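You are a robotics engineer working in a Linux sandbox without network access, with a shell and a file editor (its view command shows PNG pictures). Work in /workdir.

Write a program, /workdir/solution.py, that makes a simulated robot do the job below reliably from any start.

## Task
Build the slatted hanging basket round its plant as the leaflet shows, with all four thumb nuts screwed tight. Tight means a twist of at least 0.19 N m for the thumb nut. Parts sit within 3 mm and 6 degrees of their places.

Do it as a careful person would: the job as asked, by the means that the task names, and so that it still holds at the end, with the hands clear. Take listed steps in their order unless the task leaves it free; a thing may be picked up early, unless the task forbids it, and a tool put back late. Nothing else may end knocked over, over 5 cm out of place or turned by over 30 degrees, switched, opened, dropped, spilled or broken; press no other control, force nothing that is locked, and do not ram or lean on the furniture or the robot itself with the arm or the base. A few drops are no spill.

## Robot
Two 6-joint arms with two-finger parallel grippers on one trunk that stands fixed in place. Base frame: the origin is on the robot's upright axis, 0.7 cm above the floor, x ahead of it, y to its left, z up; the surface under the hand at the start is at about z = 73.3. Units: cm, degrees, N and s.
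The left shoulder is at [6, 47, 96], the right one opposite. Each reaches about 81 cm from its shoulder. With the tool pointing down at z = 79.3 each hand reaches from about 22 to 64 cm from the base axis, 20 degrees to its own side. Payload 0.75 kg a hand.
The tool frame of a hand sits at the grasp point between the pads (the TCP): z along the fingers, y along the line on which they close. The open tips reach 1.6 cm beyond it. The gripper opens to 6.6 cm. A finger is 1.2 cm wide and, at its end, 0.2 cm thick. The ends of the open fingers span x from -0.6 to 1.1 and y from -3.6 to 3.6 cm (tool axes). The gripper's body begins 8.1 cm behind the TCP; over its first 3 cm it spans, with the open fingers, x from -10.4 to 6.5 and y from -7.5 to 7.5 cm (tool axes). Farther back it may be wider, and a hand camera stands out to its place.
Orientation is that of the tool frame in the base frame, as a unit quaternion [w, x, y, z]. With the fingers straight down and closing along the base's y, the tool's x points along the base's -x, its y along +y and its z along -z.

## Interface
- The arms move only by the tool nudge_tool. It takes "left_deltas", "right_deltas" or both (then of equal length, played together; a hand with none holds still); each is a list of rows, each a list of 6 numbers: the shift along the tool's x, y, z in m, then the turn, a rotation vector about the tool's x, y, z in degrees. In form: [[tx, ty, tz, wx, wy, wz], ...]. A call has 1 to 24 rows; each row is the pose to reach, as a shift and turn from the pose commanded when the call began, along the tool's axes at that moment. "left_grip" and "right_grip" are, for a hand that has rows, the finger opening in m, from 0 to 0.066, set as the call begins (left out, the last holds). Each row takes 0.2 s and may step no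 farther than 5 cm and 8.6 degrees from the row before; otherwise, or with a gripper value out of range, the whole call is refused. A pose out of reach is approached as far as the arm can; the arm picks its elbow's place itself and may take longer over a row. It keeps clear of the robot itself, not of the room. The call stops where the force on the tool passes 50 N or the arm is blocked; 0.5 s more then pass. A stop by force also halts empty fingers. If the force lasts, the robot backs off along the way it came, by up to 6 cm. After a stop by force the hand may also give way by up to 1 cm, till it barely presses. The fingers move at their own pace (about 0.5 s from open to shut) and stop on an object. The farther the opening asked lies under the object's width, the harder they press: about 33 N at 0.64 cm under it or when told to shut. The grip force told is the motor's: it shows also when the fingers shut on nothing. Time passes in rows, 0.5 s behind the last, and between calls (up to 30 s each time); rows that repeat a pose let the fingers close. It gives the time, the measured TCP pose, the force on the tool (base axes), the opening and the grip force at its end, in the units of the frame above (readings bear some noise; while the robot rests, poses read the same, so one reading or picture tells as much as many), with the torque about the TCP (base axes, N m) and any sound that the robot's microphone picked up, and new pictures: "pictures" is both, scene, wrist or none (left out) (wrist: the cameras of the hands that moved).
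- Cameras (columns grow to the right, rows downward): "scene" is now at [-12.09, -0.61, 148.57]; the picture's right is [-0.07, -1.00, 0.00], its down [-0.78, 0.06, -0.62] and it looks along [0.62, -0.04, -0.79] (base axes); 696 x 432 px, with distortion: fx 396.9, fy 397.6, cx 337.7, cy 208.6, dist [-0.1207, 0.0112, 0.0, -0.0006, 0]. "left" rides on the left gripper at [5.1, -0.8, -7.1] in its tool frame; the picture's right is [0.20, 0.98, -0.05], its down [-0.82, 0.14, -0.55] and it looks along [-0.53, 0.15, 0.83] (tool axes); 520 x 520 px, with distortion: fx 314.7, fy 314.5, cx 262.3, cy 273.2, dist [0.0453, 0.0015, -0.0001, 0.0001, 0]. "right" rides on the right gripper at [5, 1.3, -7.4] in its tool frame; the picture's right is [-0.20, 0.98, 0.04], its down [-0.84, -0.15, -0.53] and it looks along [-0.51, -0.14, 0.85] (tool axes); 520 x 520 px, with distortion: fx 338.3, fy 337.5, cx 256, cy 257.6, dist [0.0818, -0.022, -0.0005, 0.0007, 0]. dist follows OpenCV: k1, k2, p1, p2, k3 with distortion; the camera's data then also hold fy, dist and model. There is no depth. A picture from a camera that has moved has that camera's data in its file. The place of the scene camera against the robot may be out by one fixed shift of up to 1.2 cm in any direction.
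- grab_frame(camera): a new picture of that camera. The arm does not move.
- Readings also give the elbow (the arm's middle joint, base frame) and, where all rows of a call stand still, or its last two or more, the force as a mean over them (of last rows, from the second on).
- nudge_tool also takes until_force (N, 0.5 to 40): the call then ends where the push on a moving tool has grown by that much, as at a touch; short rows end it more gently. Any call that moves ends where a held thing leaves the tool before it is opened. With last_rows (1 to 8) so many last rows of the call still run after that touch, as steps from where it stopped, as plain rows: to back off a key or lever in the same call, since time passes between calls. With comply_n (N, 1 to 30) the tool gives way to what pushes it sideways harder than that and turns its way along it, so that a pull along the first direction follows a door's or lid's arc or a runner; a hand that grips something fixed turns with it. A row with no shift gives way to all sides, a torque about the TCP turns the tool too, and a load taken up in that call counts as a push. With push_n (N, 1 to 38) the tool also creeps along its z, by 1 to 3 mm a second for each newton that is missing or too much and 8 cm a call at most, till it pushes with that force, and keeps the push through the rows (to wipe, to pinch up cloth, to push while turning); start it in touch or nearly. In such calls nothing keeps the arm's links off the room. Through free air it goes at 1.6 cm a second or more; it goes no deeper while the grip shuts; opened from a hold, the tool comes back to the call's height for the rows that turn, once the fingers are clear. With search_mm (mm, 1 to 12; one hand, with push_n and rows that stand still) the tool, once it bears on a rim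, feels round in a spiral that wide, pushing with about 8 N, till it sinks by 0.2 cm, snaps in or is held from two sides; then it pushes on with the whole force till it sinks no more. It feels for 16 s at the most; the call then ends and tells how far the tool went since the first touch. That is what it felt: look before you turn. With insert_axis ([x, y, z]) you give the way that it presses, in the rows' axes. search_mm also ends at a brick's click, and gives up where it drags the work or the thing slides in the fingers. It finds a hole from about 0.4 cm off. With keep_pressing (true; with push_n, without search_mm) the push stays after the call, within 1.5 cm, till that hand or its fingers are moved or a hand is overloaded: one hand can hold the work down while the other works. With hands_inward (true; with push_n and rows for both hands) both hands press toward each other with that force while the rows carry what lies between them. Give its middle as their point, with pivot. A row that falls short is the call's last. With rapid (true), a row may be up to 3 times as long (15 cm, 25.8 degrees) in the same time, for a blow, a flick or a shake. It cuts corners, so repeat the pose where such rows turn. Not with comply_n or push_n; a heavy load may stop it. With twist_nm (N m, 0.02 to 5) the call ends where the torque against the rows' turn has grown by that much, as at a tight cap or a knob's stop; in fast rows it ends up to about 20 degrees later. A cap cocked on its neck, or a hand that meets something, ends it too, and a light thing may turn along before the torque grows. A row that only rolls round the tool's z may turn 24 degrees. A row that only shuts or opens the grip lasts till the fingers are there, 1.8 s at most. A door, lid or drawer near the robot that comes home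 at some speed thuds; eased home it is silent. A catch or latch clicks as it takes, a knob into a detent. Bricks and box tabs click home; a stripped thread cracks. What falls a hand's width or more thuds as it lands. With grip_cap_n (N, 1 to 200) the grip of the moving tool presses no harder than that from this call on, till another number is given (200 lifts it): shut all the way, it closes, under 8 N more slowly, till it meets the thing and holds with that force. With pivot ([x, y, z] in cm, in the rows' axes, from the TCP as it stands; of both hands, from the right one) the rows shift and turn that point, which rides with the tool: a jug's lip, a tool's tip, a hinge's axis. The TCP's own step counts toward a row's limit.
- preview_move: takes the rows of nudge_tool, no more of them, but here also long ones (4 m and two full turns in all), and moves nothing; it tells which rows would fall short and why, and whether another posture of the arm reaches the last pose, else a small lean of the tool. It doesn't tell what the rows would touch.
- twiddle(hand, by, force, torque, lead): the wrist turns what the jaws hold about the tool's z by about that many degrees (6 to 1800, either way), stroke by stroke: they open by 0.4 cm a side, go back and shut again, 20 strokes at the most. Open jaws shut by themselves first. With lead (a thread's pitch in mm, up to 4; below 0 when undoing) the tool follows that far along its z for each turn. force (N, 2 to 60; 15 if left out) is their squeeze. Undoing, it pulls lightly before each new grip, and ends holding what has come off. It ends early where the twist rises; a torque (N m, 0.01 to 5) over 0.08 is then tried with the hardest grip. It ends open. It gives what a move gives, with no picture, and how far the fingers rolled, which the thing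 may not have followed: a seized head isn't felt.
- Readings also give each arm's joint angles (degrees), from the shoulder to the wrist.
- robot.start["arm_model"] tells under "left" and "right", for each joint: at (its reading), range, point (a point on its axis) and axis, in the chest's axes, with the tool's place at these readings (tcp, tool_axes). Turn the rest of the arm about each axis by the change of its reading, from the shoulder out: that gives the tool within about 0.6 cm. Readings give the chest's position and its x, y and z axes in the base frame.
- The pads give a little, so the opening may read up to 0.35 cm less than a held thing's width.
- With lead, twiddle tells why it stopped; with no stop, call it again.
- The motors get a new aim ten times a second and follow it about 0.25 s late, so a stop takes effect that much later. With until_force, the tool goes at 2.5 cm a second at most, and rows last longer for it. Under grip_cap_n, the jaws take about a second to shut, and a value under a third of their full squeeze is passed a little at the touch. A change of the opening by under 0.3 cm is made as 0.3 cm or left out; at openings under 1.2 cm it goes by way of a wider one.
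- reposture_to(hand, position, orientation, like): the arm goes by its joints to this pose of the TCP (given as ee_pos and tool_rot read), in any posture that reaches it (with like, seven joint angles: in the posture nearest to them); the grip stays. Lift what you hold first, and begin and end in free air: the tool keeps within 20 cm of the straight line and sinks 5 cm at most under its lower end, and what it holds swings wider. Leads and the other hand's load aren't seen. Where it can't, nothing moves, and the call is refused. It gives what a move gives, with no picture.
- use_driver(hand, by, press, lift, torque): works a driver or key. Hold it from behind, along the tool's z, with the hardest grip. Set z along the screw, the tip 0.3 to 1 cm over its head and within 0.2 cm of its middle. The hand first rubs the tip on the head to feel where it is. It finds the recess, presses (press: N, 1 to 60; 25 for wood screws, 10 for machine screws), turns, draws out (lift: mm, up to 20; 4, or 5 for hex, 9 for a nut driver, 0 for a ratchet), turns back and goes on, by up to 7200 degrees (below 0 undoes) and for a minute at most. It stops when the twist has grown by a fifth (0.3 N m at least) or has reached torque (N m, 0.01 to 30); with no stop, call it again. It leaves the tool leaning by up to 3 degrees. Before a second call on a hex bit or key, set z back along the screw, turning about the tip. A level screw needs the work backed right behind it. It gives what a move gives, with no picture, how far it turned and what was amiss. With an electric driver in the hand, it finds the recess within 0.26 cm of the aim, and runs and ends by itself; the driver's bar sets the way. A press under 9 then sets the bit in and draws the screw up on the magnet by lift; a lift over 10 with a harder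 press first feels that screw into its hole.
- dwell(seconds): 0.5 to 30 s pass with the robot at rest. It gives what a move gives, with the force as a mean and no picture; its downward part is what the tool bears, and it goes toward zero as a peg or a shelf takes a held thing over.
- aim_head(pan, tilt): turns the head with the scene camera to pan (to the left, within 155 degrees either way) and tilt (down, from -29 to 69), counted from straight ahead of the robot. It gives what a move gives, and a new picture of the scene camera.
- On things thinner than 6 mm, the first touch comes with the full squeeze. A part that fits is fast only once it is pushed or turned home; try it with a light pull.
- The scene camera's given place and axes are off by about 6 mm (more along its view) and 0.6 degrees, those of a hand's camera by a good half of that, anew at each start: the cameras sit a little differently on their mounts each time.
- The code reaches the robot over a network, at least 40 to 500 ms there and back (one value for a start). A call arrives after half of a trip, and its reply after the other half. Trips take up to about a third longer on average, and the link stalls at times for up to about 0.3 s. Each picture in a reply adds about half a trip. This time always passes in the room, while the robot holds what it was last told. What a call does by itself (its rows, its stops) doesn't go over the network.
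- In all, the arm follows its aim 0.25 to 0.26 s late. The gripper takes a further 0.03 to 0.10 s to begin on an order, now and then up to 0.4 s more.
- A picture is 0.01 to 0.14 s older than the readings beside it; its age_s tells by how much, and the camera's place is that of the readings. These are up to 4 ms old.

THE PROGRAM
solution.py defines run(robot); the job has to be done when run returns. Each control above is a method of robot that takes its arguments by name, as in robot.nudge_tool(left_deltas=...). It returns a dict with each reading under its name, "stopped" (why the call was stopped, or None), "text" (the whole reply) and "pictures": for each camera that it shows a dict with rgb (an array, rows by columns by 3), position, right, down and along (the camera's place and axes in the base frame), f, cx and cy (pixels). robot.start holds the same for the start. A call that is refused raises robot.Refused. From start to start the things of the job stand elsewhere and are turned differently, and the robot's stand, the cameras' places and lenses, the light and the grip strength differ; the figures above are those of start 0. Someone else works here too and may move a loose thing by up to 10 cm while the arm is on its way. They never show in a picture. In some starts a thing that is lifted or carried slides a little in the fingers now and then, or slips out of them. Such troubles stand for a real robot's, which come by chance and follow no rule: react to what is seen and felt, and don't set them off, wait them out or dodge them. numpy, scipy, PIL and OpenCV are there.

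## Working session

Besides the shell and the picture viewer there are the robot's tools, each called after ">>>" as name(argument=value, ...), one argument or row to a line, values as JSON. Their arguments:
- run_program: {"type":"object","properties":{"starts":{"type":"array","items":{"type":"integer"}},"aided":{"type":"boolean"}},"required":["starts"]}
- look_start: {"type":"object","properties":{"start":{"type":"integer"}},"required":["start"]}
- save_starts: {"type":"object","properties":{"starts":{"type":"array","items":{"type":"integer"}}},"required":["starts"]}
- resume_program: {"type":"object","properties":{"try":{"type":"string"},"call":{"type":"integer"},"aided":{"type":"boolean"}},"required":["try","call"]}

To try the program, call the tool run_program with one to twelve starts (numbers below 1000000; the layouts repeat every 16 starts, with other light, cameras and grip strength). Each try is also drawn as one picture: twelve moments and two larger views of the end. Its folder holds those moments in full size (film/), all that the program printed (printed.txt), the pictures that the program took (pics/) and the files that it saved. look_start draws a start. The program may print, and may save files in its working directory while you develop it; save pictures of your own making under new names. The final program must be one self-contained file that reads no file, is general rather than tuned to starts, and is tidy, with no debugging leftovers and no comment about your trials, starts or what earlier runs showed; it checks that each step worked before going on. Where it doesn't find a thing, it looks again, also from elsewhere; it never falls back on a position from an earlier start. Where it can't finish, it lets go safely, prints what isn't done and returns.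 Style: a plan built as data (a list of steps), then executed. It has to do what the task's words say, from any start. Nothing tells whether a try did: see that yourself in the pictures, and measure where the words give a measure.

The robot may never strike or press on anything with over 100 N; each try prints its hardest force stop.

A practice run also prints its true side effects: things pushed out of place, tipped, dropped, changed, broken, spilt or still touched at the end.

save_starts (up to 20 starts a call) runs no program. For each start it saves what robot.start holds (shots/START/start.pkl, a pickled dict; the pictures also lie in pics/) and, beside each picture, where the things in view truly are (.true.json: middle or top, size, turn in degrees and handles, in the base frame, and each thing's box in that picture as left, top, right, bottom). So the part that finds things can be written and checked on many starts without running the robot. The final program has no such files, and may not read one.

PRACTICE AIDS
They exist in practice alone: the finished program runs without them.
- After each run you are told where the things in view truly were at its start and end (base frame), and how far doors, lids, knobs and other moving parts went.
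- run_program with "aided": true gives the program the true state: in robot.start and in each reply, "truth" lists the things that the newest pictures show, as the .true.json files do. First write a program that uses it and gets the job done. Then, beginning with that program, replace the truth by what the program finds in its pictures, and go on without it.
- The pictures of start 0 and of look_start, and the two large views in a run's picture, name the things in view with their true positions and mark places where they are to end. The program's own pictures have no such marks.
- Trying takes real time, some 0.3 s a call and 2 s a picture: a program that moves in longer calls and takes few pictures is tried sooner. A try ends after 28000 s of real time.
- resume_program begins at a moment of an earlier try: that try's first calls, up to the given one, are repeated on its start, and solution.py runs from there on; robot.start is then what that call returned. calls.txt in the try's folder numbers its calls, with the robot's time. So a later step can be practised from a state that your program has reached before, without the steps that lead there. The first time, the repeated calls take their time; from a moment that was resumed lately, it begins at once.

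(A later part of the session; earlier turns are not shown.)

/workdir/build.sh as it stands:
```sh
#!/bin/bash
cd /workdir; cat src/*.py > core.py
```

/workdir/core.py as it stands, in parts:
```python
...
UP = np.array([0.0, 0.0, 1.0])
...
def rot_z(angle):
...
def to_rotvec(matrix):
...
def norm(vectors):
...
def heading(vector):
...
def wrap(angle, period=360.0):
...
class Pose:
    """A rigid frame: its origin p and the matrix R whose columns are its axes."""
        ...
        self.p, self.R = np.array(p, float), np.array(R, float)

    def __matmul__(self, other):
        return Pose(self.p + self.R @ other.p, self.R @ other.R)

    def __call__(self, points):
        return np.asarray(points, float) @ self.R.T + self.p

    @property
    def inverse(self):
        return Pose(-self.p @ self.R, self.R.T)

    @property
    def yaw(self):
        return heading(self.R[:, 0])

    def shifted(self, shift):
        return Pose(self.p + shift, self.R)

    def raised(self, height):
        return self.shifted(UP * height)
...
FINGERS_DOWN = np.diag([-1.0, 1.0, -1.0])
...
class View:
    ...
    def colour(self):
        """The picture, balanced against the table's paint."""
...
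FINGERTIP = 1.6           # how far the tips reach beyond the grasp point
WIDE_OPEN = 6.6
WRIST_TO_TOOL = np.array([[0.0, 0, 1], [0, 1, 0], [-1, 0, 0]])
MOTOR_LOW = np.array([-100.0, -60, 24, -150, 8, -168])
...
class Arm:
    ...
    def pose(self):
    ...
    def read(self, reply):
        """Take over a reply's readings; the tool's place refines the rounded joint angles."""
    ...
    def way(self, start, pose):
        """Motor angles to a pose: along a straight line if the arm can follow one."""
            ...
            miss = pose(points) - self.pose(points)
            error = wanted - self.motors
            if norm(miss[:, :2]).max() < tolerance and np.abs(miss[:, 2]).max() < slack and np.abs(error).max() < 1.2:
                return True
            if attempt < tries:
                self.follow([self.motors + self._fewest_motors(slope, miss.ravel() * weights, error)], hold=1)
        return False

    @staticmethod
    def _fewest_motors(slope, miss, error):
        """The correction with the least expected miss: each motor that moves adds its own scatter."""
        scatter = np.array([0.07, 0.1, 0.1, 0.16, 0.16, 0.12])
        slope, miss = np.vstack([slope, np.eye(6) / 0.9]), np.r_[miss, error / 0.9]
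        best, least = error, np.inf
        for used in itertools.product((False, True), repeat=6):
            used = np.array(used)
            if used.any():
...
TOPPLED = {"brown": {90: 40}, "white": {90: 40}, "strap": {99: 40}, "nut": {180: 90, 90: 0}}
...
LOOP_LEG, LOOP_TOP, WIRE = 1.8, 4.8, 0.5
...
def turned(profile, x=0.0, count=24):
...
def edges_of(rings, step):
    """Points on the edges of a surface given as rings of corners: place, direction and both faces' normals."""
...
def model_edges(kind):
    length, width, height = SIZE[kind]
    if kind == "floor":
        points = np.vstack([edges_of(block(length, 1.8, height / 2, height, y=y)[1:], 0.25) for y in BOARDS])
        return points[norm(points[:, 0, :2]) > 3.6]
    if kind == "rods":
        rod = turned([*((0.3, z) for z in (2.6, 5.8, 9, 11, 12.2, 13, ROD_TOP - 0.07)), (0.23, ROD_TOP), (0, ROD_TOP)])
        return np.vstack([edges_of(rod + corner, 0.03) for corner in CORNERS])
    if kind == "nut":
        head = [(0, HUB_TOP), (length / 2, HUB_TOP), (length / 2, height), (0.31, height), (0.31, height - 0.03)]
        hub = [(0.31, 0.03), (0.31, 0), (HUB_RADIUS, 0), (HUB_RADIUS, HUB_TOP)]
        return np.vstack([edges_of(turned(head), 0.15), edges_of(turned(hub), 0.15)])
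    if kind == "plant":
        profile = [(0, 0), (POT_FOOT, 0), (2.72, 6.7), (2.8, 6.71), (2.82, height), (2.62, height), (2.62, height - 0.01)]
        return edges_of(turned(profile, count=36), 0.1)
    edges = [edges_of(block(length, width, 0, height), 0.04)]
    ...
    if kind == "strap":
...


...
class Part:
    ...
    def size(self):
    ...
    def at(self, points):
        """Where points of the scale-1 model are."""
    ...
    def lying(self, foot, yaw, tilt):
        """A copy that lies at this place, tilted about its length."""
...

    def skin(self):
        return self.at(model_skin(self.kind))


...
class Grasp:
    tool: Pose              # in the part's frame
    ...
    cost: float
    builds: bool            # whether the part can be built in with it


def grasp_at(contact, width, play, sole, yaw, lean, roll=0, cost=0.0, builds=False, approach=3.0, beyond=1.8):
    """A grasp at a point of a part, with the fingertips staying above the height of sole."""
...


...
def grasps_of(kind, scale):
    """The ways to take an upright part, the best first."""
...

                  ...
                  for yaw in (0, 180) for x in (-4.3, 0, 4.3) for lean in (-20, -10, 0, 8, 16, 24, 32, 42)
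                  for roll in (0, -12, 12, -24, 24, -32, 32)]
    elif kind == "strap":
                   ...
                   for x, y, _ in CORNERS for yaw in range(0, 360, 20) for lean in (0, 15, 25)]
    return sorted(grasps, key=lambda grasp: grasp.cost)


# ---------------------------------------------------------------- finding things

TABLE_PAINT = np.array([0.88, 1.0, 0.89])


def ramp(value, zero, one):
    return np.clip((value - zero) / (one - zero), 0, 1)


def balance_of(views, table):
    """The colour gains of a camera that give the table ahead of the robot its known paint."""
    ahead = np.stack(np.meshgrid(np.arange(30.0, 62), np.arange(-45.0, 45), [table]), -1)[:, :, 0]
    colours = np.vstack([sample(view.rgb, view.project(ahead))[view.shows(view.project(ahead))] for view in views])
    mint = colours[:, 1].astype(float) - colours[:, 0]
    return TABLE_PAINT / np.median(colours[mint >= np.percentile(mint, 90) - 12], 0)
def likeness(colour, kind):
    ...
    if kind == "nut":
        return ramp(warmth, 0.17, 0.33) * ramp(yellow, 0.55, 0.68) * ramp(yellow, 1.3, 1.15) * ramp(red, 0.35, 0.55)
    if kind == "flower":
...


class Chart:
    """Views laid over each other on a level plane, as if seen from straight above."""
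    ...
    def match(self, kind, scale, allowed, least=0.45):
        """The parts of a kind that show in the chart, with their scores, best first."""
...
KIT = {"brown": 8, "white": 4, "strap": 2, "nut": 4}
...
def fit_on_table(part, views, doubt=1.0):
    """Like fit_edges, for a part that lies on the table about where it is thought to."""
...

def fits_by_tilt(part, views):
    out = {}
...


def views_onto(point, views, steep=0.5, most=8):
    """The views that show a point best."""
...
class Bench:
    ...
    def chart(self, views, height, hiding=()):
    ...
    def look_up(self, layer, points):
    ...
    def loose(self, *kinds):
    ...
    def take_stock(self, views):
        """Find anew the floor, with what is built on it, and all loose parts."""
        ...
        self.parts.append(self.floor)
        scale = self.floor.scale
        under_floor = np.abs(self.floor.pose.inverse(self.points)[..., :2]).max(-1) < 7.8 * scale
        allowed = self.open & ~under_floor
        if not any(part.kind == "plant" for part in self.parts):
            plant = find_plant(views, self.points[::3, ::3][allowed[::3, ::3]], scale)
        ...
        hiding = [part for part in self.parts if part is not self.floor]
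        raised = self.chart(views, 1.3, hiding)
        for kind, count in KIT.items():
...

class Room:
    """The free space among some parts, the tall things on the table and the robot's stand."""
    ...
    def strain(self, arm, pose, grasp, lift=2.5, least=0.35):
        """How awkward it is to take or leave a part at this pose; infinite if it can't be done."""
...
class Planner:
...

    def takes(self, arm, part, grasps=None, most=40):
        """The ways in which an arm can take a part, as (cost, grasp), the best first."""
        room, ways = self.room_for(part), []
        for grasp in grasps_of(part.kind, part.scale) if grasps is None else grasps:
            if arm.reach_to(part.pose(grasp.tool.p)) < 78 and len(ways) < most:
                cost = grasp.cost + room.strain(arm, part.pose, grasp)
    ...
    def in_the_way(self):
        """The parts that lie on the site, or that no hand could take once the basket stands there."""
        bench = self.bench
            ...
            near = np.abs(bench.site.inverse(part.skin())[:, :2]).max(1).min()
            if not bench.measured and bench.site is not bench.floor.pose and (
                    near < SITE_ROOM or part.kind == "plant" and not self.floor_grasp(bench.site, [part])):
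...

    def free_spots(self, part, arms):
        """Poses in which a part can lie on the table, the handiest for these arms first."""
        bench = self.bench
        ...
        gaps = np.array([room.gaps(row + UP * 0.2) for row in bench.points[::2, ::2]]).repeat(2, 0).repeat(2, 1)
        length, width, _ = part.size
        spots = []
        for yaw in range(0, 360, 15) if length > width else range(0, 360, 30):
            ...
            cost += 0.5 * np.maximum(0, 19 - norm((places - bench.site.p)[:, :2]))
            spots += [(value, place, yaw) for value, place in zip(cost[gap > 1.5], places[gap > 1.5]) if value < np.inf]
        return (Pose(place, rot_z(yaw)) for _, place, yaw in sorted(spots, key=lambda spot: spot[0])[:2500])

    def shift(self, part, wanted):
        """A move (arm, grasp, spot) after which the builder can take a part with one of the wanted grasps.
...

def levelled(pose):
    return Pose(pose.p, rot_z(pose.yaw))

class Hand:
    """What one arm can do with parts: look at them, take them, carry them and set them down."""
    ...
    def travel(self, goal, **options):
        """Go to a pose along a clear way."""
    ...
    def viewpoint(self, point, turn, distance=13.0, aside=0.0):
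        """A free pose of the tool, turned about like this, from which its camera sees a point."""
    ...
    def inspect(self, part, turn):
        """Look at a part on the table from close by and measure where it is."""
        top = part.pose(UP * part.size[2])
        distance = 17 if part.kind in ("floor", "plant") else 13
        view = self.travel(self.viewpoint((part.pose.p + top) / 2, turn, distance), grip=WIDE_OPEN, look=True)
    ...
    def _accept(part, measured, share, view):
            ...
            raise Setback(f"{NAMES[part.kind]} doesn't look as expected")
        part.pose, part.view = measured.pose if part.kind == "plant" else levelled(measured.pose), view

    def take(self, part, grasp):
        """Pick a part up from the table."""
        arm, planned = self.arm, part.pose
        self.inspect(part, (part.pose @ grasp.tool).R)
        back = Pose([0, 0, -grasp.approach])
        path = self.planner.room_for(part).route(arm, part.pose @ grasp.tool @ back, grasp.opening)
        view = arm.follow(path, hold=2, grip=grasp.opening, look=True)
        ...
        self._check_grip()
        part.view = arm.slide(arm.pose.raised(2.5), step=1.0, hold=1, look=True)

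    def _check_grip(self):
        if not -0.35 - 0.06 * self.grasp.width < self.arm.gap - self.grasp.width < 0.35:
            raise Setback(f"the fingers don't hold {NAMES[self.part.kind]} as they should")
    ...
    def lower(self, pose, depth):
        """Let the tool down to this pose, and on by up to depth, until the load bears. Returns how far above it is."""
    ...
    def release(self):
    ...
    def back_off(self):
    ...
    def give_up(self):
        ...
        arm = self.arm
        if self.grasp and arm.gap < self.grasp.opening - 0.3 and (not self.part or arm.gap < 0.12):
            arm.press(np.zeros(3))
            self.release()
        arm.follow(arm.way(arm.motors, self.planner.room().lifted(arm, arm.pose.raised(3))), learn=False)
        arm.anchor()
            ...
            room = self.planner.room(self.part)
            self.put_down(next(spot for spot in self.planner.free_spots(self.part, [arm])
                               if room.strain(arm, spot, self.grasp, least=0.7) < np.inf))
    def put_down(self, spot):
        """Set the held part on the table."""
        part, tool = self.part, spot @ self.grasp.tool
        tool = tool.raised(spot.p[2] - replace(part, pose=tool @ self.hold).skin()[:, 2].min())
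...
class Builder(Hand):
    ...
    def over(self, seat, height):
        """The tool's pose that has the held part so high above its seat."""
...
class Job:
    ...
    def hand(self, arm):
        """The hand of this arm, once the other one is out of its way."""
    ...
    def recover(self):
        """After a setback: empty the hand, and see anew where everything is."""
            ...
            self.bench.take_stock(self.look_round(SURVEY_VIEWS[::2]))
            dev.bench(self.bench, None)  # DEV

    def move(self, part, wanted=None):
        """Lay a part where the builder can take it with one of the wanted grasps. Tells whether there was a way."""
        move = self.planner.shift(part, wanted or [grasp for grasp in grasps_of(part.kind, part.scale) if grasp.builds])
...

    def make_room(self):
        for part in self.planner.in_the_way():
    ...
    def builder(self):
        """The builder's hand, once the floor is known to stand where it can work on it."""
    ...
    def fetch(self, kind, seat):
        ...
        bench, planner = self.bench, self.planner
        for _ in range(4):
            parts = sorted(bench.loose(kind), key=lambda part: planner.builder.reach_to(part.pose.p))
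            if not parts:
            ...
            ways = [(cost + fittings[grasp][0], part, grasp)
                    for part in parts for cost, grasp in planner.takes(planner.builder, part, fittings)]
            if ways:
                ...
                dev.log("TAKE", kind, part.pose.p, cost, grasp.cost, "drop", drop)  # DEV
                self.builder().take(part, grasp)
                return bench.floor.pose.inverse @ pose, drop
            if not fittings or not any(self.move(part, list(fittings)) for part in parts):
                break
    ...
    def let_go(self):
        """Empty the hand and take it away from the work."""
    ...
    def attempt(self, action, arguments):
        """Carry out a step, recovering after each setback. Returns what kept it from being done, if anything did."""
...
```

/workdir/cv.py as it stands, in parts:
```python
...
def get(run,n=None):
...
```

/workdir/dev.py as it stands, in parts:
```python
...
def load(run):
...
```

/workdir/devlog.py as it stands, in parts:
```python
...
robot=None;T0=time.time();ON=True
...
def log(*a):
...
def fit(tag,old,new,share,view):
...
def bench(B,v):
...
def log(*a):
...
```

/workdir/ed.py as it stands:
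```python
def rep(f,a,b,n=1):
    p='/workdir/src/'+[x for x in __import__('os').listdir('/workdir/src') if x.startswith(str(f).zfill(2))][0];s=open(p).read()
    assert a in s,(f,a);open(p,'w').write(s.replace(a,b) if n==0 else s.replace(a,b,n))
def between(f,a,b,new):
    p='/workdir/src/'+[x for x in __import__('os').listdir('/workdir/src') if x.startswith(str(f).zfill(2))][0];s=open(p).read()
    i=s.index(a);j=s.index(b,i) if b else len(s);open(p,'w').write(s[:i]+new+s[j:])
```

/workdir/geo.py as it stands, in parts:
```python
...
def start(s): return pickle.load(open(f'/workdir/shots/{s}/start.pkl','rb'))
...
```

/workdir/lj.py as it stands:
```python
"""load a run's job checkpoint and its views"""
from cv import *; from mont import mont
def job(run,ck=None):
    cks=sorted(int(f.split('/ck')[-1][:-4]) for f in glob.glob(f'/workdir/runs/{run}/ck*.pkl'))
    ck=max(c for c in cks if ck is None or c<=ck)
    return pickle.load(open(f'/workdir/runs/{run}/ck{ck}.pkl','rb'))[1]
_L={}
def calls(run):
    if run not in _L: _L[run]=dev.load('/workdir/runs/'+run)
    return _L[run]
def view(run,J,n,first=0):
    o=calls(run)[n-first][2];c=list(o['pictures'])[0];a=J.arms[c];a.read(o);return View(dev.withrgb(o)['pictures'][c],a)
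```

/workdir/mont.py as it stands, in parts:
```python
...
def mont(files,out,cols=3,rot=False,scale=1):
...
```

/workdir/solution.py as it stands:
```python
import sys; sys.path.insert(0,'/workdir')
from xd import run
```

```bash
cd /workdir && cat > t22.py <<'E'
from lj import *
for run in sorted(glob.glob('runs/023_*')):
    run=run[5:];J=job(run,40);B=J.bench;V=[view(run,J,n) for n in range(1,37) if calls(run)[n][2]['pictures']]
    ch=B.chart(V,.3,[p for p in B.parts if p.kind in('plant','floor')]);c=ch.colour+.02
    def st(m):
        R,G,Bl=c[m&ch.seen].T
        return 'g%s b/g%s mint%s'%(np.percentile(G,[20,80]),np.percentile(Bl/G,[20,80]),np.percentile(1-(R+Bl)/2/G,[20,80]))
    ms=[np.all(np.abs(p.pose.inverse(B.points)[...,:2])<[6,.6],-1) for p in B.loose('strap')]
    print(run[-2:],'mat',st(B.from_mat<-.6),'| strap',st(ms[0]|ms[1]),[round(float(B.look_up(B.from_mat,p.skin()).min())) for p in B.loose('strap')])
E
python t22.py; grep "look nut\|nut nut" runs/023_start64/log.txt | head -8 | cut -c1-90
```

```text
64 mat g[0.42 0.5 ] b/g[1.02 1.04] mint[-0.01  0.  ] | strap g[0.41 0.59] b/g[0.96 1.01] mint[0.   0.04] [1, 5]
65 mat g[0.36 0.48] b/g[1.02 1.05] mint[-0.02 -0.  ] | strap g[0.35 0.47] b/g[1.01 1.04] mint[-0.01  0.01] [5, 5]
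66 mat g[0.51 0.54] b/g[1.07 1.09] mint[-0.03 -0.02] | strap g[0.47 0.62] b/g[1.05 1.07] mint[-0.03 -0.01] [15, 23]
68 mat g[0.38 0.45] b/g[1.04 1.06] mint[-0.06 -0.04] | strap g[0.36 0.49] b/g[0.98 1.01] mint[-0.01  0.02] [5, 12]
71 mat g[0.45 0.52] b/g[1.02 1.04] mint[0.01 0.03] | strap g[0.46 0.62] b/g[1.02 1.06] mint[-0.01  0.02] [3, 13]
72 mat g[0.41 0.49] b/g[1.01 1.03] mint[-0.01  0.01] | strap g[0.44 0.58] b/g[0.98 1.02] mint[0.   0.04] [16, 6]
73 mat g[0.43 0.5 ] b/g[1.   1.02] mint[0.01 0.02] | strap g[0.42 0.54] b/g[0.96 0.99] mint[0.02 0.05] [13, 7]
74 mat g[0.47 0.54] b/g[0.98 1.  ] mint[0.01 0.03] | strap g[0.42 0.54] b/g[0.96 0.99] mint[0.01 0.03] [4, 12]
75 mat g[0.39 0.56] b/g[0.63 1.03] mint[-0.01  0.02] | strap g[0.42 0.58] b/g[1.   1.03] mint[-0.    0.02] [20, 2]
76 mat g[0.4 0.5] b/g[1.12 1.14] mint[-0.07 -0.06] | strap g[0.5  0.64] b/g[1.07 1.11] mint[-0.06 -0.03] [16, 5]
77 mat g[0.41 0.48] b/g[1.05 1.08] mint[-0.03 -0.01] | strap g[0.4  0.53] b/g[1.03 1.08] mint[-0.03  0.  ] [2, 21]
79 mat g[0.42 0.52] b/g[1.1  1.12] mint[-0.06 -0.04] | strap g[0.39 0.5 ] b/g[1.03 1.09] mint[-0.04  0.  ] [6, 3]
[641] look nut share 0.83 [0.01 0.02 0.02] [0. 0. 0.] z 72.88
[642] look nut share 0.81 [-0.06  0.    0.  ] [0. 0. 0.] z 72.88
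[669] look nut share 0.76 [-0.01  0.02  0.07] [0. 0. 0.] z 72.58
[670] look nut share 0.72 [ 0.01  0.   -0.1 ] [0. 0. 0.] z 72.48
[686] nut nut share 0.7 [-0.02 -0.    0.05] [0. 0. 0.]
[700] nut nut share 0.8 [-0.03  0.01 -0.03] [0. 0. 0.]
[715] nut nut share 0.77 [-0.01  0.   -0.13] [0. 0. 0.]
[729] nut nut share 0.76 [-0.02 -0.01 -0.25] [0. 0. 0.]
```

```bash
cd /workdir && python - <<'E'
from lj import *
f=lambda n:[p['file'] for p in calls('023_start64')[n][2]['pictures'].values()][0]
mont([f(670),f(729)],'tmp/m.jpg',2,True,0.8)
E
```

```text
(no output)
```

View /workdir/tmp/m.jpg

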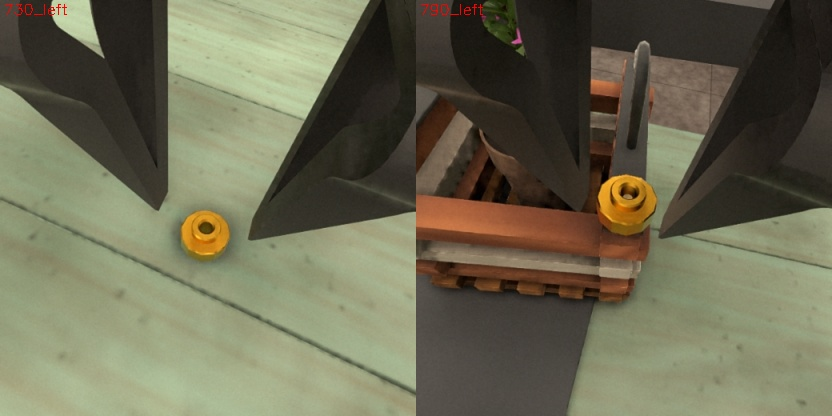

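```bash
cd /workdir && python - <<'E'
from ed import *
rep(40,'edges_of(turned(hub), 0.15)','edges_of(turned(hub), 0.05)')
rep(40,'''    def skin(self):''','''    @property
    def grasps(self):
        return fallen_grasps(self.kind, self.scale, self.tilt) if self.tilt else grasps_of(self.kind, self.scale)

    def skin(self):''')
rep(40,'# whether the part can be built in with it','# whether the part can be built in with it or, if it has fallen over, righted')
rep(40,'''    return sorted(grasps, key=lambda grasp: grasp.cost)
''','''    return sorted(grasps, key=lambda grasp: grasp.cost)


@cache
def fallen_grasps(kind, scale, tilt):
    """The ways to take a part that has fallen over."""
    part = Part(kind, Pose(), scale).lying(np.zeros(3), 0, tilt // 90 * 90)
    _, width, height = part.size
    if kind == "nut":
        head = part.at(UP * (0.8 if tilt == 180 else 1.05))
        grasps = [grasp_at(head, width, 0.7, 0.3 - abs(lean) / 180, yaw, lean, builds=yaw * lean == 90 * 45, beyond=0.6)
                  for yaw in (range(-180, 180, 30) if tilt == 180 else (-90, 90)) for lean in (0, -22, 22, -45, 45)]
    else:
        grasps = [grasp_at(np.array([x, 0, 1.35]) * scale, height, 0.5, 0, yaw, lean, cost=abs(x) / 2, builds=True,
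                           beyond=0.45) for x in (0, -4.3, 4.3) for yaw in (0, 180) for lean in (0, 15, -15, 30)]
    return [replace(grasp, tool=part.pose.inverse @ grasp.tool) for grasp in grasps]
''')
between(60,'def fits_by_tilt','def views_onto','''def recognise(part, views):
    """Like fit_on_table, for a part that is given upright but may have fallen over."""
    upright = fit_on_table(part, views)
    ways = [(yaw, tilt) for tilt in TOPPLED.get(part.kind, ()) if upright[1] < 0.8
            for yaw in range(0, 360, {"nut": 30, "strap": 180}.get(part.kind, 360) if tilt < 180 else 360)]
    fallen = max((fit_on_table(part.lying(part.foot, part.pose.yaw + yaw, tilt), views, 1.4) for yaw, tilt in ways),
                 key=lambda fit: fit[1], default=upright)
    dev.margin(part, upright, fallen)  # DEV
    return fallen if fallen[1] > max(upright[1] + 0.05, 0.55) else upright


''')
between(60,'''        raised = self.chart(views, 1.3, hiding)''','class Room','''        raised, flat = self.chart(views, 1.3, hiding), self.chart(views, 0.3, hiding)
        flat.seen &= self.from_mat > 0          # the mat is as dark as the straps
        for kind, count in KIT.items():
            count -= sum(part.kind == kind for part in self.parts)
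            found = []
            for score, part in (flat if kind == "strap" else raised).match(kind, scale, allowed, 0.3)[:count and count + 3]:
                part.pose.p[2] = self.height
                part, share = recognise(part, views_onto(part.pose.p, views, most=4))
                found += [(score + 2 * share, part)] * (share > 0.35 and score + share > 0.85)
            self.parts += [part for _, part in sorted(found, key=lambda one: -one[0])[:count]]


''')
rep(50,'ramp(yellow, 0.55, 0.68)','ramp(yellow, 0.51, 0.65)')
rep(70,'for grasp in grasps_of(part.kind, part.scale) if grasps is None else grasps:','for grasp in grasps:')
rep(70,'''    def takes(self, arm, part, grasps=None, most=40):
        """The ways in which an arm can take a part, as (cost, grasp), the best first."""''','''    def takes(self, arm, part, grasps, most=40):
        """Those of these grasps with which an arm can take a part, as (cost, grasp), the best first."""''')
rep(70,'for grasp in grasps_of(part.kind, part.scale)\n','for grasp in part.grasps\n')
rep(70,'''"""The parts that lie on the site, or that no hand could take once the basket stands there."""''','''"""The parts that have fallen over, lie on the site, or that no hand could take once the basket is built."""''')
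rep(70,'''            if not bench.measured and bench.site is not''','''            if part.tilt or not bench.measured and bench.site is not''')
rep(70,'''    def free_spots(self, part, arms):
        """Poses in which a part can lie on the table, the handiest for these arms first."""''','''    def free_spots(self, part, arms, tilt):
        """Poses in which a part can be set on the table at this tilt, the handiest for these arms first."""''')
rep(70,'''        length, width, _ = part.size
        spots = []''','''        length, width, _ = part.size
        spots, margin = [], LOOP_TOP if part.kind == "strap" and tilt > 45 else 1.5''')
rep(70,'''            spots += [(value, place, yaw) for value, place in zip(cost[gap > 1.5], places[gap > 1.5]) if value < np.inf]
        return (Pose(place, rot_z(yaw)) for''','''            cost[gap <= margin] = np.inf
            spots += [(value, place, yaw) for value, place in zip(cost, places) if value < np.inf]
        return (part.lying(place, yaw, tilt).pose for''')
between(70,'    def shift(self, part, wanted):',None,'''    def next_move(self, part, wanted):
        """The move (arm, grasp, spot) that rights a fallen part, or else makes it easier to take; if there is one."""
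        tipping, room = [grasp for grasp in part.grasps if grasp.builds], self.room(part)
        if part.tilt == 180:        # a nut on its head can be tipped to any side
            part.pose = min((part.pose @ Pose(R=rot_z(spin)) for spin in range(0, 360, 15)), key=lambda pose: min(
                room.strain(arm, pose, grasp) + (arm is not self.builder) for arm in self.arms for grasp in tipping))
        return (part.tilt and self.shift(part, tipping, TOPPLED[part.kind][part.tilt], wanted)
                or self.shift(part, part.grasps, part.tilt, wanted))

    def shift(self, part, using, tilt, wanted):
        """A move with one of these grasps that sets a part down at a tilt where the builder can go on with it.

        For an upright part, wanted may list the builder's grasps. Failing that, the builder is to get at it in any way.
        """
        ways = {arm: self.takes(arm, part, using, most=24) for arm in self.arms}
        ways = {arm: found for arm, found in ways.items() if found}
        movers = sorted(ways, key=lambda arm: ways[arm][0][0] + 1.5 * (arm is not self.builder))
        now = self.room(part)
        later = self.room(part, [Part("floor" if part.kind == "plant" else "basket", self.bench.site, part.scale)])
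        laid = part.lying(part.foot, 0, tilt)
        rested = laid.lying(part.foot, 0, laid.tilt)
        if rested.tilt or not wanted:
            wanted = [grasp for grasp in rested.grasps if grasp.builds]
        for grasps, ease in ((wanted, 2.5 if part.tilt else 1.2), (wanted, 4), (rested.grasps[:60], 4)):
            for arm in movers:
                for spot in self.free_spots(part, {arm, self.builder}, tilt):
                    rest = spot @ laid.pose.inverse @ rested.pose
                    if any(later.strain(self.builder, rest, grasp, least=0.9) < ease for grasp in grasps):
                        cost, grasp = min(((cost + now.strain(arm, spot, grasp, least=0.5 if tilt else 0.7), grasp)
                                           for cost, grasp in ways[arm]), key=lambda way: way[0])
                        if cost < ways[arm][0][0] + ease:
                            return arm, grasp, spot
        return None
''')
between(80,'''        top = part.pose(UP * part.size[2])
        distance''','''    @staticmethod''','''        top = part.foot + UP * part.size[2]
        distance = 17 if part.kind in ("floor", "plant") else 13
        view = self.travel(self.viewpoint((part.foot + top) / 2, turn, distance), grip=WIDE_OPEN, look=True)
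        fits = [fit_on_table(part, [view])]
        if part.kind != "plant":
            chart = Chart([view], top, (12, 12), 0.2, 0.3)
            matches = chart.match(part.kind, part.scale, norm(chart.points - top) < 1.8, 0.3)
            found = matches[0][1] if matches else part
            skew = 0 if part.kind == "nut" else wrap(found.pose.yaw - part.pose.yaw, 180)
            fits.append(recognise(part.lying(found.foot, part.pose.yaw + skew, 0), [view]))
        self._accept(part, *max(fits, key=lambda fit: fit[1]), view)

''')
rep(80,'measured.pose if part.kind == "plant" else levelled(measured.pose), view','Pose(measured.pose.p, rot_z(measured.pose.yaw)) if part.kind == "floor" else measured.pose, view')
between(80,'def levelled','class Hand','')
rep(80,'''        """Pick a part up from the table."""''','''        """Pick a part up from the table. Tells whether it did: it doesn't if the part lies another way than planned."""''')
rep(80,'''        back = Pose([0, 0, -grasp.approach])
''','''        if norm(to_rotvec(planned.R.T @ part.pose.R)) > 15:
            return False
        back = Pose([0, 0, -grasp.approach])
''')
rep(80,'''step=1.0, hold=1, look=True)
''','''step=1.0, hold=1, look=True)
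        return True
''')
rep(80,'''        if not -0.35 - 0.06 * self.grasp.width < self.arm.gap - self.grasp.width < 0.35:''','''        if not max(0.94 * self.grasp.width - 0.35, SHUT) < self.arm.gap < self.grasp.width + 0.35:''')
rep(80,'arm.gap < 0.12)','arm.gap <= SHUT)')
rep(10,'WIDE_OPEN = 6.6\n','WIDE_OPEN, SHUT = 6.6, 0.08\n')
rep(80,'self.planner.free_spots(self.part, [arm])','self.planner.free_spots(self.part, [arm], self.part.tilt)')
between(80,'''        part, tool = self.part, spot @ self.grasp.tool''','''        self.release()
        self.back_off()''','''        part, laid, tool = self.part, replace(self.part, pose=spot), spot @ self.grasp.tool
        tool = tool.raised(laid.foot[2] - replace(part, pose=tool @ self.hold).foot[2])
        self.travel(tool.raised(2.2))
        self._check_grip()
        self.lower(tool, 0.8)
        foot = np.r_[replace(part, pose=self.arm.pose @ self.hold).foot[:2], laid.foot[2]]
        part.pose = part.lying(foot, spot.yaw, laid.tilt).pose
''')
between(90,'    def move(self, part, wanted=None):','    def make_room','''    def move(self, part, wanted=()):
        """Lay a part upright where the builder can take it with a wanted grasp. Tells whether there was a way."""
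        for _ in range(7):
            move = self.planner.next_move(part, wanted)
            if not move:
                break
            arm, grasp, spot = move
            dev.log("MOVE", arm.side, part.kind, part.tilt, part.pose.p, "to", spot.p, spot.yaw, spot.R[2, 2], grasp.cost)  # DEV
            if self.hand(arm).take(part, grasp):
                self.hand(arm).put_down(spot)
                if not part.tilt:
                    return True
        return False

''')
rep(90,'''        for _ in range(4):
            parts''','''        for _ in range(6):
            parts''')
rep(90,'''                    for part in parts for cost, grasp in planner.takes(planner.builder, part, fittings)]''','''                    for part in parts if not part.tilt for cost, grasp in planner.takes(planner.builder, part, fittings)]''')
rep(90,'''                self.builder().take(part, grasp)
                return bench.floor.pose.inverse @ pose, drop
            if not fittings''','''                if self.builder().take(part, grasp):
                    return bench.floor.pose.inverse @ pose, drop
            elif not fittings''')
E
./build.sh; cat >> devlog.py <<'E'

def margin(part,up,fallen):
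    if fallen is not up and fallen[1]>max(up[1]-.06,.5): log('margin',part.kind,part.pose.p[:2],up[1],fallen[1],fallen[0].tilt)
E
cat > t23.py <<'E'
from lj import *
import time
for run in sorted(glob.glob('runs/023_*'))[int(sys.argv[1])::2]:
    run=run[5:];J=job(run,40);B=J.bench;V=[view(run,J,n) for n in range(1,38) if calls(run)[n][2]['pictures']][:30]
    old=list(B.parts);t=time.time();B.take_stock(V)
    print(run,len(B.parts),[(p.kind,p.tilt) for p in B.parts if p.tilt],round(max(min(norm(p.pose.p-q.pose.p) for q in B.parts if q.kind==p.kind) for p in old),2),round(time.time()-t))
run,ck=(('024_start0',355),('024_start9',266))[int(sys.argv[1])]
J=job(run,ck);B=J.bench;V=[view(run,J,n) for n in range(ck+1,len(calls(run))) if calls(run)[n][2]['pictures']]
B.take_stock(V);print(run,len(B.parts),[(p.kind,p.tilt,p.foot) for p in B.parts if p.tilt])
for p in B.parts:
    if p.tilt:
        t=time.time();m=J.planner.next_move(p,());print(p.kind,m and (m[0].side,m[1].cost,m[2].p,round(m[2].yaw),m[2].R[2,2].round(2)),round(time.time()-t))
E
(python t23.py 0 > tmp/a.txt 2>&1 & python t23.py 1 > tmp/b.txt 2>&1; wait); cat tmp/a.txt tmp/b.txt
```

```text
[0] margin nut [36.9  4.7] 0.76 0.7 90
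[0] margin nut [55.8 13.7] 0.41 0.57 90
023_start64 20 [] 0.14 23
[0] margin white [ 67.8 -27.7] 0.46 0.58 90
023_start66 20 [] 0.1 23
023_start71 20 [] 0.01 18
[0] margin nut [ 66.9 -18.1] 0.65 0.64 90
023_start73 20 [] 0.01 19
[0] margin nut [31.8 17.3] 0.41 0.54 90
[0] margin nut [58.8 15.2] 0.35 0.55 90
023_start75 20 [] 0.28 29
023_start77 20 [] 0.01 19
[0] margin brown [ 33.6 -13.9] 0.6 0.83 90
[0] margin brown [36.9 31.4] 0.52 0.72 90
[0] margin strap [50.1 29.3] 0.36 0.58 99
[0] margin nut [33.6  8.9] 0.51 0.55 90
024_start0 19 [('brown', 90, array([ 33.6 , -14.03,  73.14])), ('brown', 90, array([36.79, 31.3 , 73.13])), ('strap', 99, array([50.31, 29.29, 72.99]))]
brown ('right', 0.5, array([29.26, -7.72, 73.65]), -105, np.float64(0.77)) 1
brown ('left', 0.5, array([45.12, 68.46, 73.65]), -15, np.float64(0.77)) 0
strap ('left', 0.0, array([46.84, 32.08, 73.65]), -30, np.float64(0.77)) 0
[0] margin white [ 34.5 -36.1] 0.78 0.77 90
023_start65 20 [] 0.0 15
023_start68 20 [] 0.05 15
[0] margin brown [ 37.8 -55. ] 0.68 0.63 90
023_start72 20 [] 0.01 17
[0] margin nut [50.4 15.5] 0.44 0.58 90
023_start74 20 [] 0.01 21
[0] margin white [ 68.4 -27.7] 0.46 0.53 90
023_start76 20 [] 0.01 16
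[0] margin white [ 51.  -75.4] 0.69 0.67 90
[0] margin nut [53.1 25.1] 0.49 0.63 90
023_start79 20 [('nut', 90)] 0.01 22
[0] margin brown [ 40.8 -31. ] 0.76 0.7 90
[0] margin brown [56.4 16.1] 0.67 0.84 90
[0] margin white [34.5  7.4] 0.47 0.64 90
[0] margin nut [ 45.6 -51.7] 0.47 0.62 90
[0] margin nut [ 48.3 -51.7] 0.31 0.58 90
[0] margin nut [ 50.7 -52. ] 0.32 0.57 90
024_start9 20 [('brown', 90, array([56.32, 15.9 , 74.24])), ('white', 90, array([34.24,  7.44, 74.38]))]
brown None 2
white ('right', 0.5, array([ 46.66, -62.89,  74.96]), 15, np.float64(0.77)) 0Traceback (most recent call last):
  File "<stdin>", line 132, in <module>
  File "/workdir/ed.py", line 3, in rep
    assert a in s,(f,a);open(p,'w').write(s.replace(a,b) if n==0 else s.replace(a,b,n))
           ^^^^^^
AssertionError: (10, 'WIDE_OPEN = 6.6\n')
```

```bash
cd /workdir && python - <<'E'
from ed import *
rep(20,'WIDE_OPEN = 6.6\n','WIDE_OPEN, SHUT = 6.6, 0.08\n')
rep(80,'self.planner.free_spots(self.part, [arm])','self.planner.free_spots(self.part, [arm], self.part.tilt)')
between(80,'''        part, tool = self.part, spot @ self.grasp.tool''','''        self.release()
        self.back_off()''','''        part, laid, tool = self.part, replace(self.part, pose=spot), spot @ self.grasp.tool
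        tool = tool.raised(laid.foot[2] - replace(part, pose=tool @ self.hold).foot[2])
        self.travel(tool.raised(2.2))
        self._check_grip()
        self.lower(tool, 0.8)
        foot = np.r_[replace(part, pose=self.arm.pose @ self.hold).foot[:2], laid.foot[2]]
        part.pose = part.lying(foot, spot.yaw, laid.tilt).pose
''')
between(90,'    def move(self, part, wanted=None):','    def make_room','''    def move(self, part, wanted=()):
        """Lay a part upright where the builder can take it with a wanted grasp. Tells whether there was a way."""
        for _ in range(7):
            move = self.planner.next_move(part, wanted)
            if not move:
                break
            arm, grasp, spot = move
            dev.log("MOVE", arm.side, part.kind, part.tilt, part.pose.p, "to", spot.p, spot.yaw, spot.R[2, 2], grasp.cost)  # DEV
            if self.hand(arm).take(part, grasp):
                self.hand(arm).put_down(spot)
                if not part.tilt:
                    return True
        return False

''')
rep(90,'''        for _ in range(4):
            parts''','''        for _ in range(6):
            parts''')
rep(90,'''                    for part in parts for cost, grasp in planner.takes(planner.builder, part, fittings)]''','''                    for part in parts if not part.tilt for cost, grasp in planner.takes(planner.builder, part, fittings)]''')
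rep(90,'''                self.builder().take(part, grasp)
                return bench.floor.pose.inverse @ pose, drop
            if not fittings''','''                if self.builder().take(part, grasp):
                    return bench.floor.pose.inverse @ pose, drop
            elif not fittings''')
rep(40,'''        grasps = [grasp_at(np.array([x, 0, 1.35]) * scale, height, 0.5, 0, yaw, lean, cost=abs(x) / 2, builds=True,
                           beyond=0.45) for x in (0, -4.3, 4.3) for yaw in (0, 180) for lean in (0, 15, -15, 30)]''','''        grasps = [grasp_at(np.array([x, 0, 1.35]) * scale, height, 0.5, 0, yaw, lean, roll, abs(x) / 2, not roll,
                           beyond=0.45 + abs(roll) / 80)
                  for roll in ROLLS for x in (0, -4.3, 4.3) for yaw in (0, 180) for lean in (0, 15, -15, 30)]''')
rep(40,'for roll in (0, -12, 12, -24, 24, -32, 32)]','for roll in ROLLS]')
rep(40,'''def grasp_at(''','''ROLLS = (0, -12, 12, -24, 24, -32, 32)      # sideways leans of the hand, for what lies far off


def grasp_at(''')
rep(60,'''                part, share = recognise(part, views_onto(part.pose.p, views, most=4))''','''                fit = fit_on_table if kind == "nut" else recognise      # how a nut lies shows only from close by
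                part, share = fit(part, views_onto(part.pose.p, views, most=4))''')
rep(90,'''            dev.bench(self.bench, None)  # DEV
''','''            dev.bench(self.bench, None)  # DEV
            if self.bench.measured:
                self.make_room()
''')
E
./build.sh; grep bench runs/023_start79/log.txt; grep "TAKE nut\|MOVE.*nut" runs/023_start79/log.txt | cut -c1-70; python - <<'E'
from lj import *
run='023_start79';J=job(run,40);B=J.bench;V=[view(run,J,n) for n in range(1,38) if calls(run)[n][2]['pictures']][:30]
cv2.imwrite('tmp/m.jpg',cv2.resize((B.chart(V,1.3).colour[40:220,100:650][::-1,::-1,::-1]*170).clip(0,255).astype(np.uint8),None,fx=2,fy=2))
E
```

```text
[37] bench 74.38 0.94 fpbbbbbbbbwwwwssnnn
[222] bench 74.38 0.94 pbbbbwfbbbbwwwssnnnn
[37] MOVE right nut [ 58.18 -20.96  74.34] to [ 46.8  -63.4   74.38] 0
[487] TAKE nut [ 47.   -63.56  74.42] 1.13 0.0 drop 1.13
[598] MOVE right nut [ 63.1  -23.67  74.22] to [ 50.4  -49.    74.38] 
[616] TAKE nut [ 50.59 -48.96  74.38] 1.13 0.0 drop 1.13
[723] MOVE right nut [ 66.25 -28.02  74.15] to [ 50.4  -49.    74.38] 
[738] TAKE nut [ 50.57 -48.98  74.38] 1.13 0.0 drop 1.13
[835] MOVE right nut [34.95 14.3  74.33] to [ 36.   -14.8   74.38] -30
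[851] TAKE nut [ 36.19 -14.53  74.38] 1.13 0.0 drop 1.13
```

View /workdir/tmp/m.jpg

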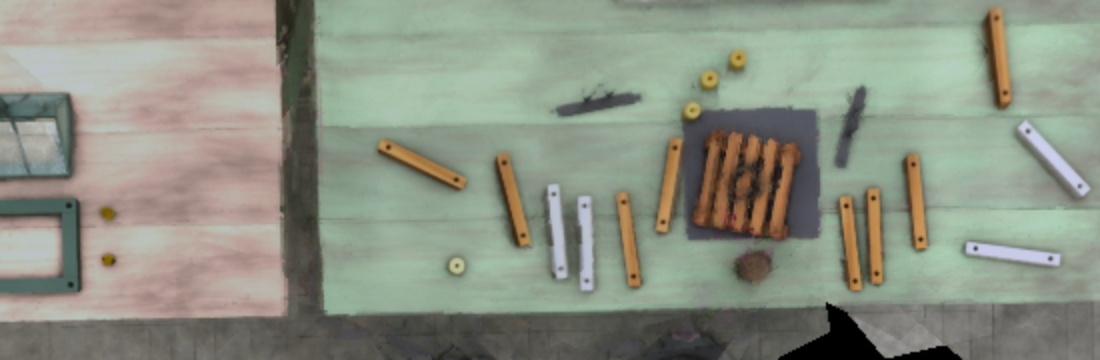

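```bash
cd /workdir && python - <<'E'
from ed import *
rep(60,'''            self.parts += [part for _, part in sorted(found, key=lambda one: -one[0])[:count]]
''','''            for _, part in sorted(found, key=lambda one: -one[0])[:count]:
                self.parts.append(part)
                allowed &= ~self._under(part)

    def _under(self, part):
        return np.all(np.abs((self.points - part.foot) @ rot_z(part.pose.yaw))[..., :2] < part.size[:2] / 2 + 0.3, -1)
''')
rep(60,'''        scale = self.floor.scale
        under_floor = np.abs(self.floor.pose.inverse(self.points)[..., :2]).max(-1) < 7.8 * scale
        allowed = self.open & ~under_floor
''','''        scale, allowed = self.floor.scale, self.open & ~self._under(self.floor)
''')
E
./build.sh; cat > t24.py <<'E'
from lj import *
import core
old=core.likeness
def mk(w0,w1,y):
    def f(colour,kind):
        if kind!='nut': return old(colour,kind)
        red,green,blue=np.moveaxis(colour+.02,-1,0);warmth,yellow=(red-blue)/red,(green-blue)/np.maximum(red-blue,.01)
        return ramp(warmth,w0,w1)*ramp(yellow,.51,.65)*ramp(yellow,y+.2,y)*ramp(red,.35,.55)
    return f
sets=[(r[5:],40,range(1,38)) for r in sorted(glob.glob('runs/023_*'))]+[('024_start0',355,range(356,372)),('024_start9',266,range(267,283)),('024_start13',296,range(297,313))]
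for run,ck,ns in sets[int(sys.argv[1])::2]:
    J=job(run,ck);B=J.bench;V=[view(run,J,n) for n in ns if calls(run)[n][2]['pictures']][:30]
    ch=B.chart(V,1.3,[p for p in B.parts if p.kind=='plant']);al=B.open.copy()
    for p in B.parts:
        if p.kind!='nut': al&=~B._under(p)
    out=[]
    for a in ((.17,.33,1.15),(.1,.25,1.3),(.06,.2,1.5)):
        core.likeness=mk(*a);out.append([round(s,2) for s,p in ch.match('nut',B.floor.scale,al,.15)[2:6]])
    print(run,*out)
E
(python t24.py 0 > tmp/a.txt 2>&1 & python t24.py 1 > tmp/b.txt 2>&1; wait); cat tmp/a.txt tmp/b.txt
```

```text
023_start64 [0.99, 0.99, 0.4, 0.33] [0.99, 0.98, 0.43, 0.42] [0.99, 0.98, 0.47, 0.44]
023_start66 [0.99, 0.99] [0.99, 0.99, 0.24, 0.18] [0.99, 0.99, 0.38, 0.22]
023_start71 [1.0, 0.99, 0.19] [1.0, 0.99, 0.3, 0.23] [1.0, 0.99, 0.44, 0.25]
023_start73 [0.99, 0.97] [0.98, 0.96, 0.17, 0.17] [0.97, 0.94, 0.27, 0.2]
023_start75 [1.0, 0.99, 0.28, 0.26] [1.0, 0.99, 0.34, 0.32] [1.0, 0.99, 0.41, 0.36]
023_start77 [0.96, 0.94, 0.22] [0.94, 0.91, 0.36, 0.22] [0.93, 0.86, 0.44, 0.29]
024_start0 [0.71, 0.34, 0.31, 0.3] [0.71, 0.45, 0.44, 0.36] [0.69, 0.46, 0.45, 0.44]
024_start13 [0.99, 0.98, 0.29, 0.27] [0.96, 0.96, 0.39, 0.27] [0.95, 0.94, 0.53, 0.32]
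023_start65 [0.99, 0.99, 0.19, 0.17] [0.99, 0.99, 0.25, 0.2] [0.99, 0.99, 0.29, 0.25]
023_start68 [1.0, 1.0, 0.31, 0.31] [1.0, 1.0, 0.5, 0.49] [1.0, 1.0, 0.48, 0.47]
023_start72 [1.0, 1.0] [1.0, 1.0, 0.21] [1.0, 0.99, 0.25, 0.22]
023_start74 [0.99, 0.97, 0.24, 0.23] [0.99, 0.96, 0.29, 0.25] [0.99, 0.96, 0.34, 0.32]
023_start76 [0.93, 0.89, 0.15] [0.92, 0.89, 0.33, 0.29] [0.92, 0.89, 0.55, 0.43]
023_start79 [1.0, 0.29, 0.16, 0.15] [1.0, 0.64, 0.19, 0.19] [0.99, 0.85, 0.23, 0.21]
024_start9 [0.97, 0.97, 0.23, 0.18] [0.97, 0.95, 0.37, 0.33] [0.95, 0.95, 0.46, 0.44]
```

```bash
cd /workdir && python - <<'E'
from ed import *
rep(50,'ramp(warmth, 0.17, 0.33) * ramp(yellow, 0.51, 0.65) * ramp(yellow, 1.3, 1.15)','ramp(warmth, 0.1, 0.25) * ramp(yellow, 0.51, 0.65) * ramp(yellow, 1.5, 1.3)')
E
./build.sh; cat > xr.py <<'E'
"""righting experiment"""
from core import *; import core, devlog as dev, pickle
def run(robot):
    from dev import Rec
    dev.robot=robot=Rec(robot);dev.LOG=open('log.txt','w',buffering=1)
    run,ck=('024_start0',355) if robot.start['clock']>680 else ('024_start9',266)
    J=pickle.load(open(f'/workdir/runs/{run}/ck{ck}.pkl','rb'))[1];robot.n=ck
    for a in J.arms.values(): a.robot=robot;a.read(robot.start)
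    J.recover();B=J.bench
    def work(J):
        for p in B.loose():
            if p.tilt or p.kind=='nut' and min(norm(p.pose.p[:2]-q) for q in ([45,-3.7],[47.7,26.6]))<2:
                print(p.kind,p.tilt,J.move(p),robot.n)
                if not p.tilt:
                    H=J.hand(J.busy);H.inspect(p,rot_z(heading(p.pose.p-H.arm.shoulder))@FINGERS_DOWN);print(' ->',p.tilt)
    J.attempt(work,());J.let_go()
E
sed -i 's/xd/xr/' solution.py
```

```text
(no output)
```

>>> resume_program(
  try="024_start0",
  call=355,
)

```text
start 0: the program ran to its end; ended at 1197 s after 187 calls; force stops 0; side effects: sb slat was dropped, not set down; picture: runs/025_start0/film.png
truly, at the start (base frame, cm): slatted basket floor middle [48.2, 10.2, 79.8], turned -89.0 degrees; potted calibrachoa middle [33.5, 14.4, 81.3], turned 159.0 degrees; brown slat middle [39.0, 26.7, 74.0], turned -9.0 degrees; brown slat middle [58.1, -8.2, 74.0], turned -104.0 degrees; brown slat middle [37.6, -19.4, 74.0], turned 33.0 degrees; brown slat middle [32.4, -12.4, 74.0], turned -172.0 degrees; white slat middle [37.7, 41.1, 74.0], turned -3.0 degrees; white slat middle [41.2, -6.8, 74.0], turned 175.0 degrees; white slat middle [56.0, 37.8, 74.0], turned -13.0 degrees; white slat middle [42.5, 58.4, 74.0], turned 103.0 degrees; brown slat middle [53.7, 55.0, 74.0], turned -21.0 degrees; brown slat middle [36.9, 31.9, 74.0], turned -6.0 degrees; brown slat middle [32.8, -39.2, 74.0], turned -176.0 degrees; brown slat middle [51.6, -29.1, 74.0], turned 17.0 degrees; hanger strap middle [52.8, 28.6, 75.5], turned -95.0 degrees; hanger strap middle [64.5, 8.1, 75.5], turned 32.0 degrees
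truly, at the end (base frame, cm): 
brown 90 True 386
 -> 0
brown 90 True 406
 -> 0
strap 99 True 424
 -> 99
Setback: the right arm was stopped: stopped in row 8 (right hand): the held thing left the tool; the commanded pose is now the measured one.
strap 99 True 481
 -> 0
Setback: the fingers don't hold a nut as they should.
```

```bash
cd /workdir && grep -v "margin" runs/025_start0/log.txt | sed 's/  */ /g; s/\b0\././g' | cut -c1-130 | sed -n '2,12p;24,90p'
```

```text
[371] MOVE right brown 90 [ 33.58 -13.28 73.98] to [29.26 -7.72 73.65] -105.0 .77 .5
[373] look brown share .74 [-. -.02 .02] [-.03 .11 -.02] z 73.97
[374] look brown share .73 [ . .06 -.02] [ .04 -.01 -.02] z 74.02
[377] at grasp [-.13 .04 -.03] [2.8 1.4 .5]
[378] gap 1.38 1.49
[383] lower .0 [.09 .2 .22] [-.7 -1.6 5.7]
[384] lower -.25 [.11 .19 .2 ] [-1.3 -.9 10.5]
[388] look brown share .73 [.07 .34 .03] [ .05 .03 -.97] z 73.14
[388] MOVE left brown 90 [36.44 30.66 73.99] to [43.08 69.34 73.65] 165.0 .77 2.15
[391] look brown share .75 [-.1 -.06 . ] [-.09 -.01 -.03] z 73.93
[392] look brown share .74 [-.03 .03 -.03] [-.03 -.01 -. ] z 73.95
[419] lower .0 [-.04 -.05 .12] [-3.1 .7 1. ]
[420] lower -.25 [ .05 -.03 -.29] [-3.6 -.8 1.7]
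[421] lower -.5 [ .07 -.08 -.34] [-5.9 1. 4.6]
[422] lower -.75 [ .1 -.13 -.35] [-6.9 .9 9.5]
[425] look strap share .73 [-.41 1.09 1.19] [98.97 .16 -.03] z 74.3
[425] MOVE right nut 0 [45.23 -4.29 72.58] to [28.8 3.2 73.11] .0 1.0 .0
[429] look nut share .7 [-.05 -.05 .18] [. . .] z 72.76
[430] look nut share .65 [.01 . . ] [. . .] z 72.76
[438] at grasp [ .06 .01 -.03] [-1.5 -.1 4. ]
[439] gap 2.24 2.3
[441] !!! SETBACK Setback('the right arm was stopped: stopped in row 8 (right hand): the held thing left the tool; the commanded p
[463] bench 73.11 .93 fpbbbbbbbbwwwwssnnnn
[463] MOVE left strap 99 [46.99 32.81 73.89] to [46.84 32.08 73.64] -30.0 .77 .0
[465] look strap share .78 [ .22 -.3 -.04] [ . -.35 .1 ] z 73.59
[466] look strap share .75 [-.03 .06 .03] [-.07 . -. ] z 73.65
[471] at grasp [-.1 -.1 .05] [-1.5 .9 -1.2]
[472] gap .19 .28
[476] lower .0 [.05 .07 .07] [ 3.9 -.2 -2.9]
[477] lower -.25 [-.02 .02 -.25] [-2.2 .5 6.3]
[478] lower -.5 [-.02 .02 -.25] [-1.4 1.4 8.4]
[479] lower -.75 [ .1 .01 -.28] [-7.3 .6 12.1]
[482] look strap share .87 [-.33 .74 .04] [. .16 .04] z 73.15
[482] MOVE right nut 0 [43.21 -4.36 72.88] to [28.8 3.2 73.11] .0 1.0 .0
[486] look nut share .84 [.06 .27 1.99] [180. . .] z 74.87
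[486] MOVE right nut 180 [43.27 -4.09 74.87] to [37.8 -.4 74.57] -90.0 -1.0 .0
[487] look nut share .74 [ .01 -.03 -.11] [. . .] z 74.98
[488] look nut share .71 [.03 .05 .21] [. . .] z 74.77
[496] at grasp [ .02 .01 -.12] [3.4 3.7 .7]
[497] gap 2.24 2.29
[503] lower .0 [-.14 .21 .23] [-3.9 -4.1 6.9]
[504] lower -.25 [-.08 .24 .19] [-1. -1.1 15.2]
[506] MOVE left nut 180 [37.71 -.15 74.57] to [52.2 47.13 74.27] .0 .0 1.5
[511] look nut share .78 [-.1 -.02 .03] [. . .] z 74.54
[512] look nut share .74 [ .05 .34 -.17] [. . .] z 74.71
[519] at grasp [ .11 -.32 -.39] [-7.1 .4 7.3]
[520] gap .0 2.29
[520] !!! SETBACK Setback("the fingers don't hold a nut as they should")
[542] bench 73.11 .93 fpbbbbbbbbwwwwssnnnn
```

```bash
cd /workdir && grep "margin nut" runs/025_start0/log.txt; python - <<'E'
from mont import *
ims=[]
for n in (429,488,511,512):
    im=cv2.imread(f'runs/025_start0/d/0{n}_look.jpg');m=(im[...,0]>200)&(im[...,1]>200)&(im[...,2]<120);y,x=np.median(np.argwhere(m),0).astype(int)
    ims.append(cv2.resize(np.pad(im,((70,70),(70,70),(0,0)))[y:y+140,x:x+140],None,fx=2.6,fy=2.6,interpolation=cv2.INTER_CUBIC))
mont(ims,'tmp/m.jpg',4,True)
E
```

```text
[429] margin nut [45.23 -4.49] 0.67 0.71 180
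[486] margin nut [43.41 -3.96] 0.67 0.84 180
[487] margin nut [43.27 -3.69] 0.7 0.74 180
[511] margin nut [36.31 -0.15] 0.78 0.74 180
```

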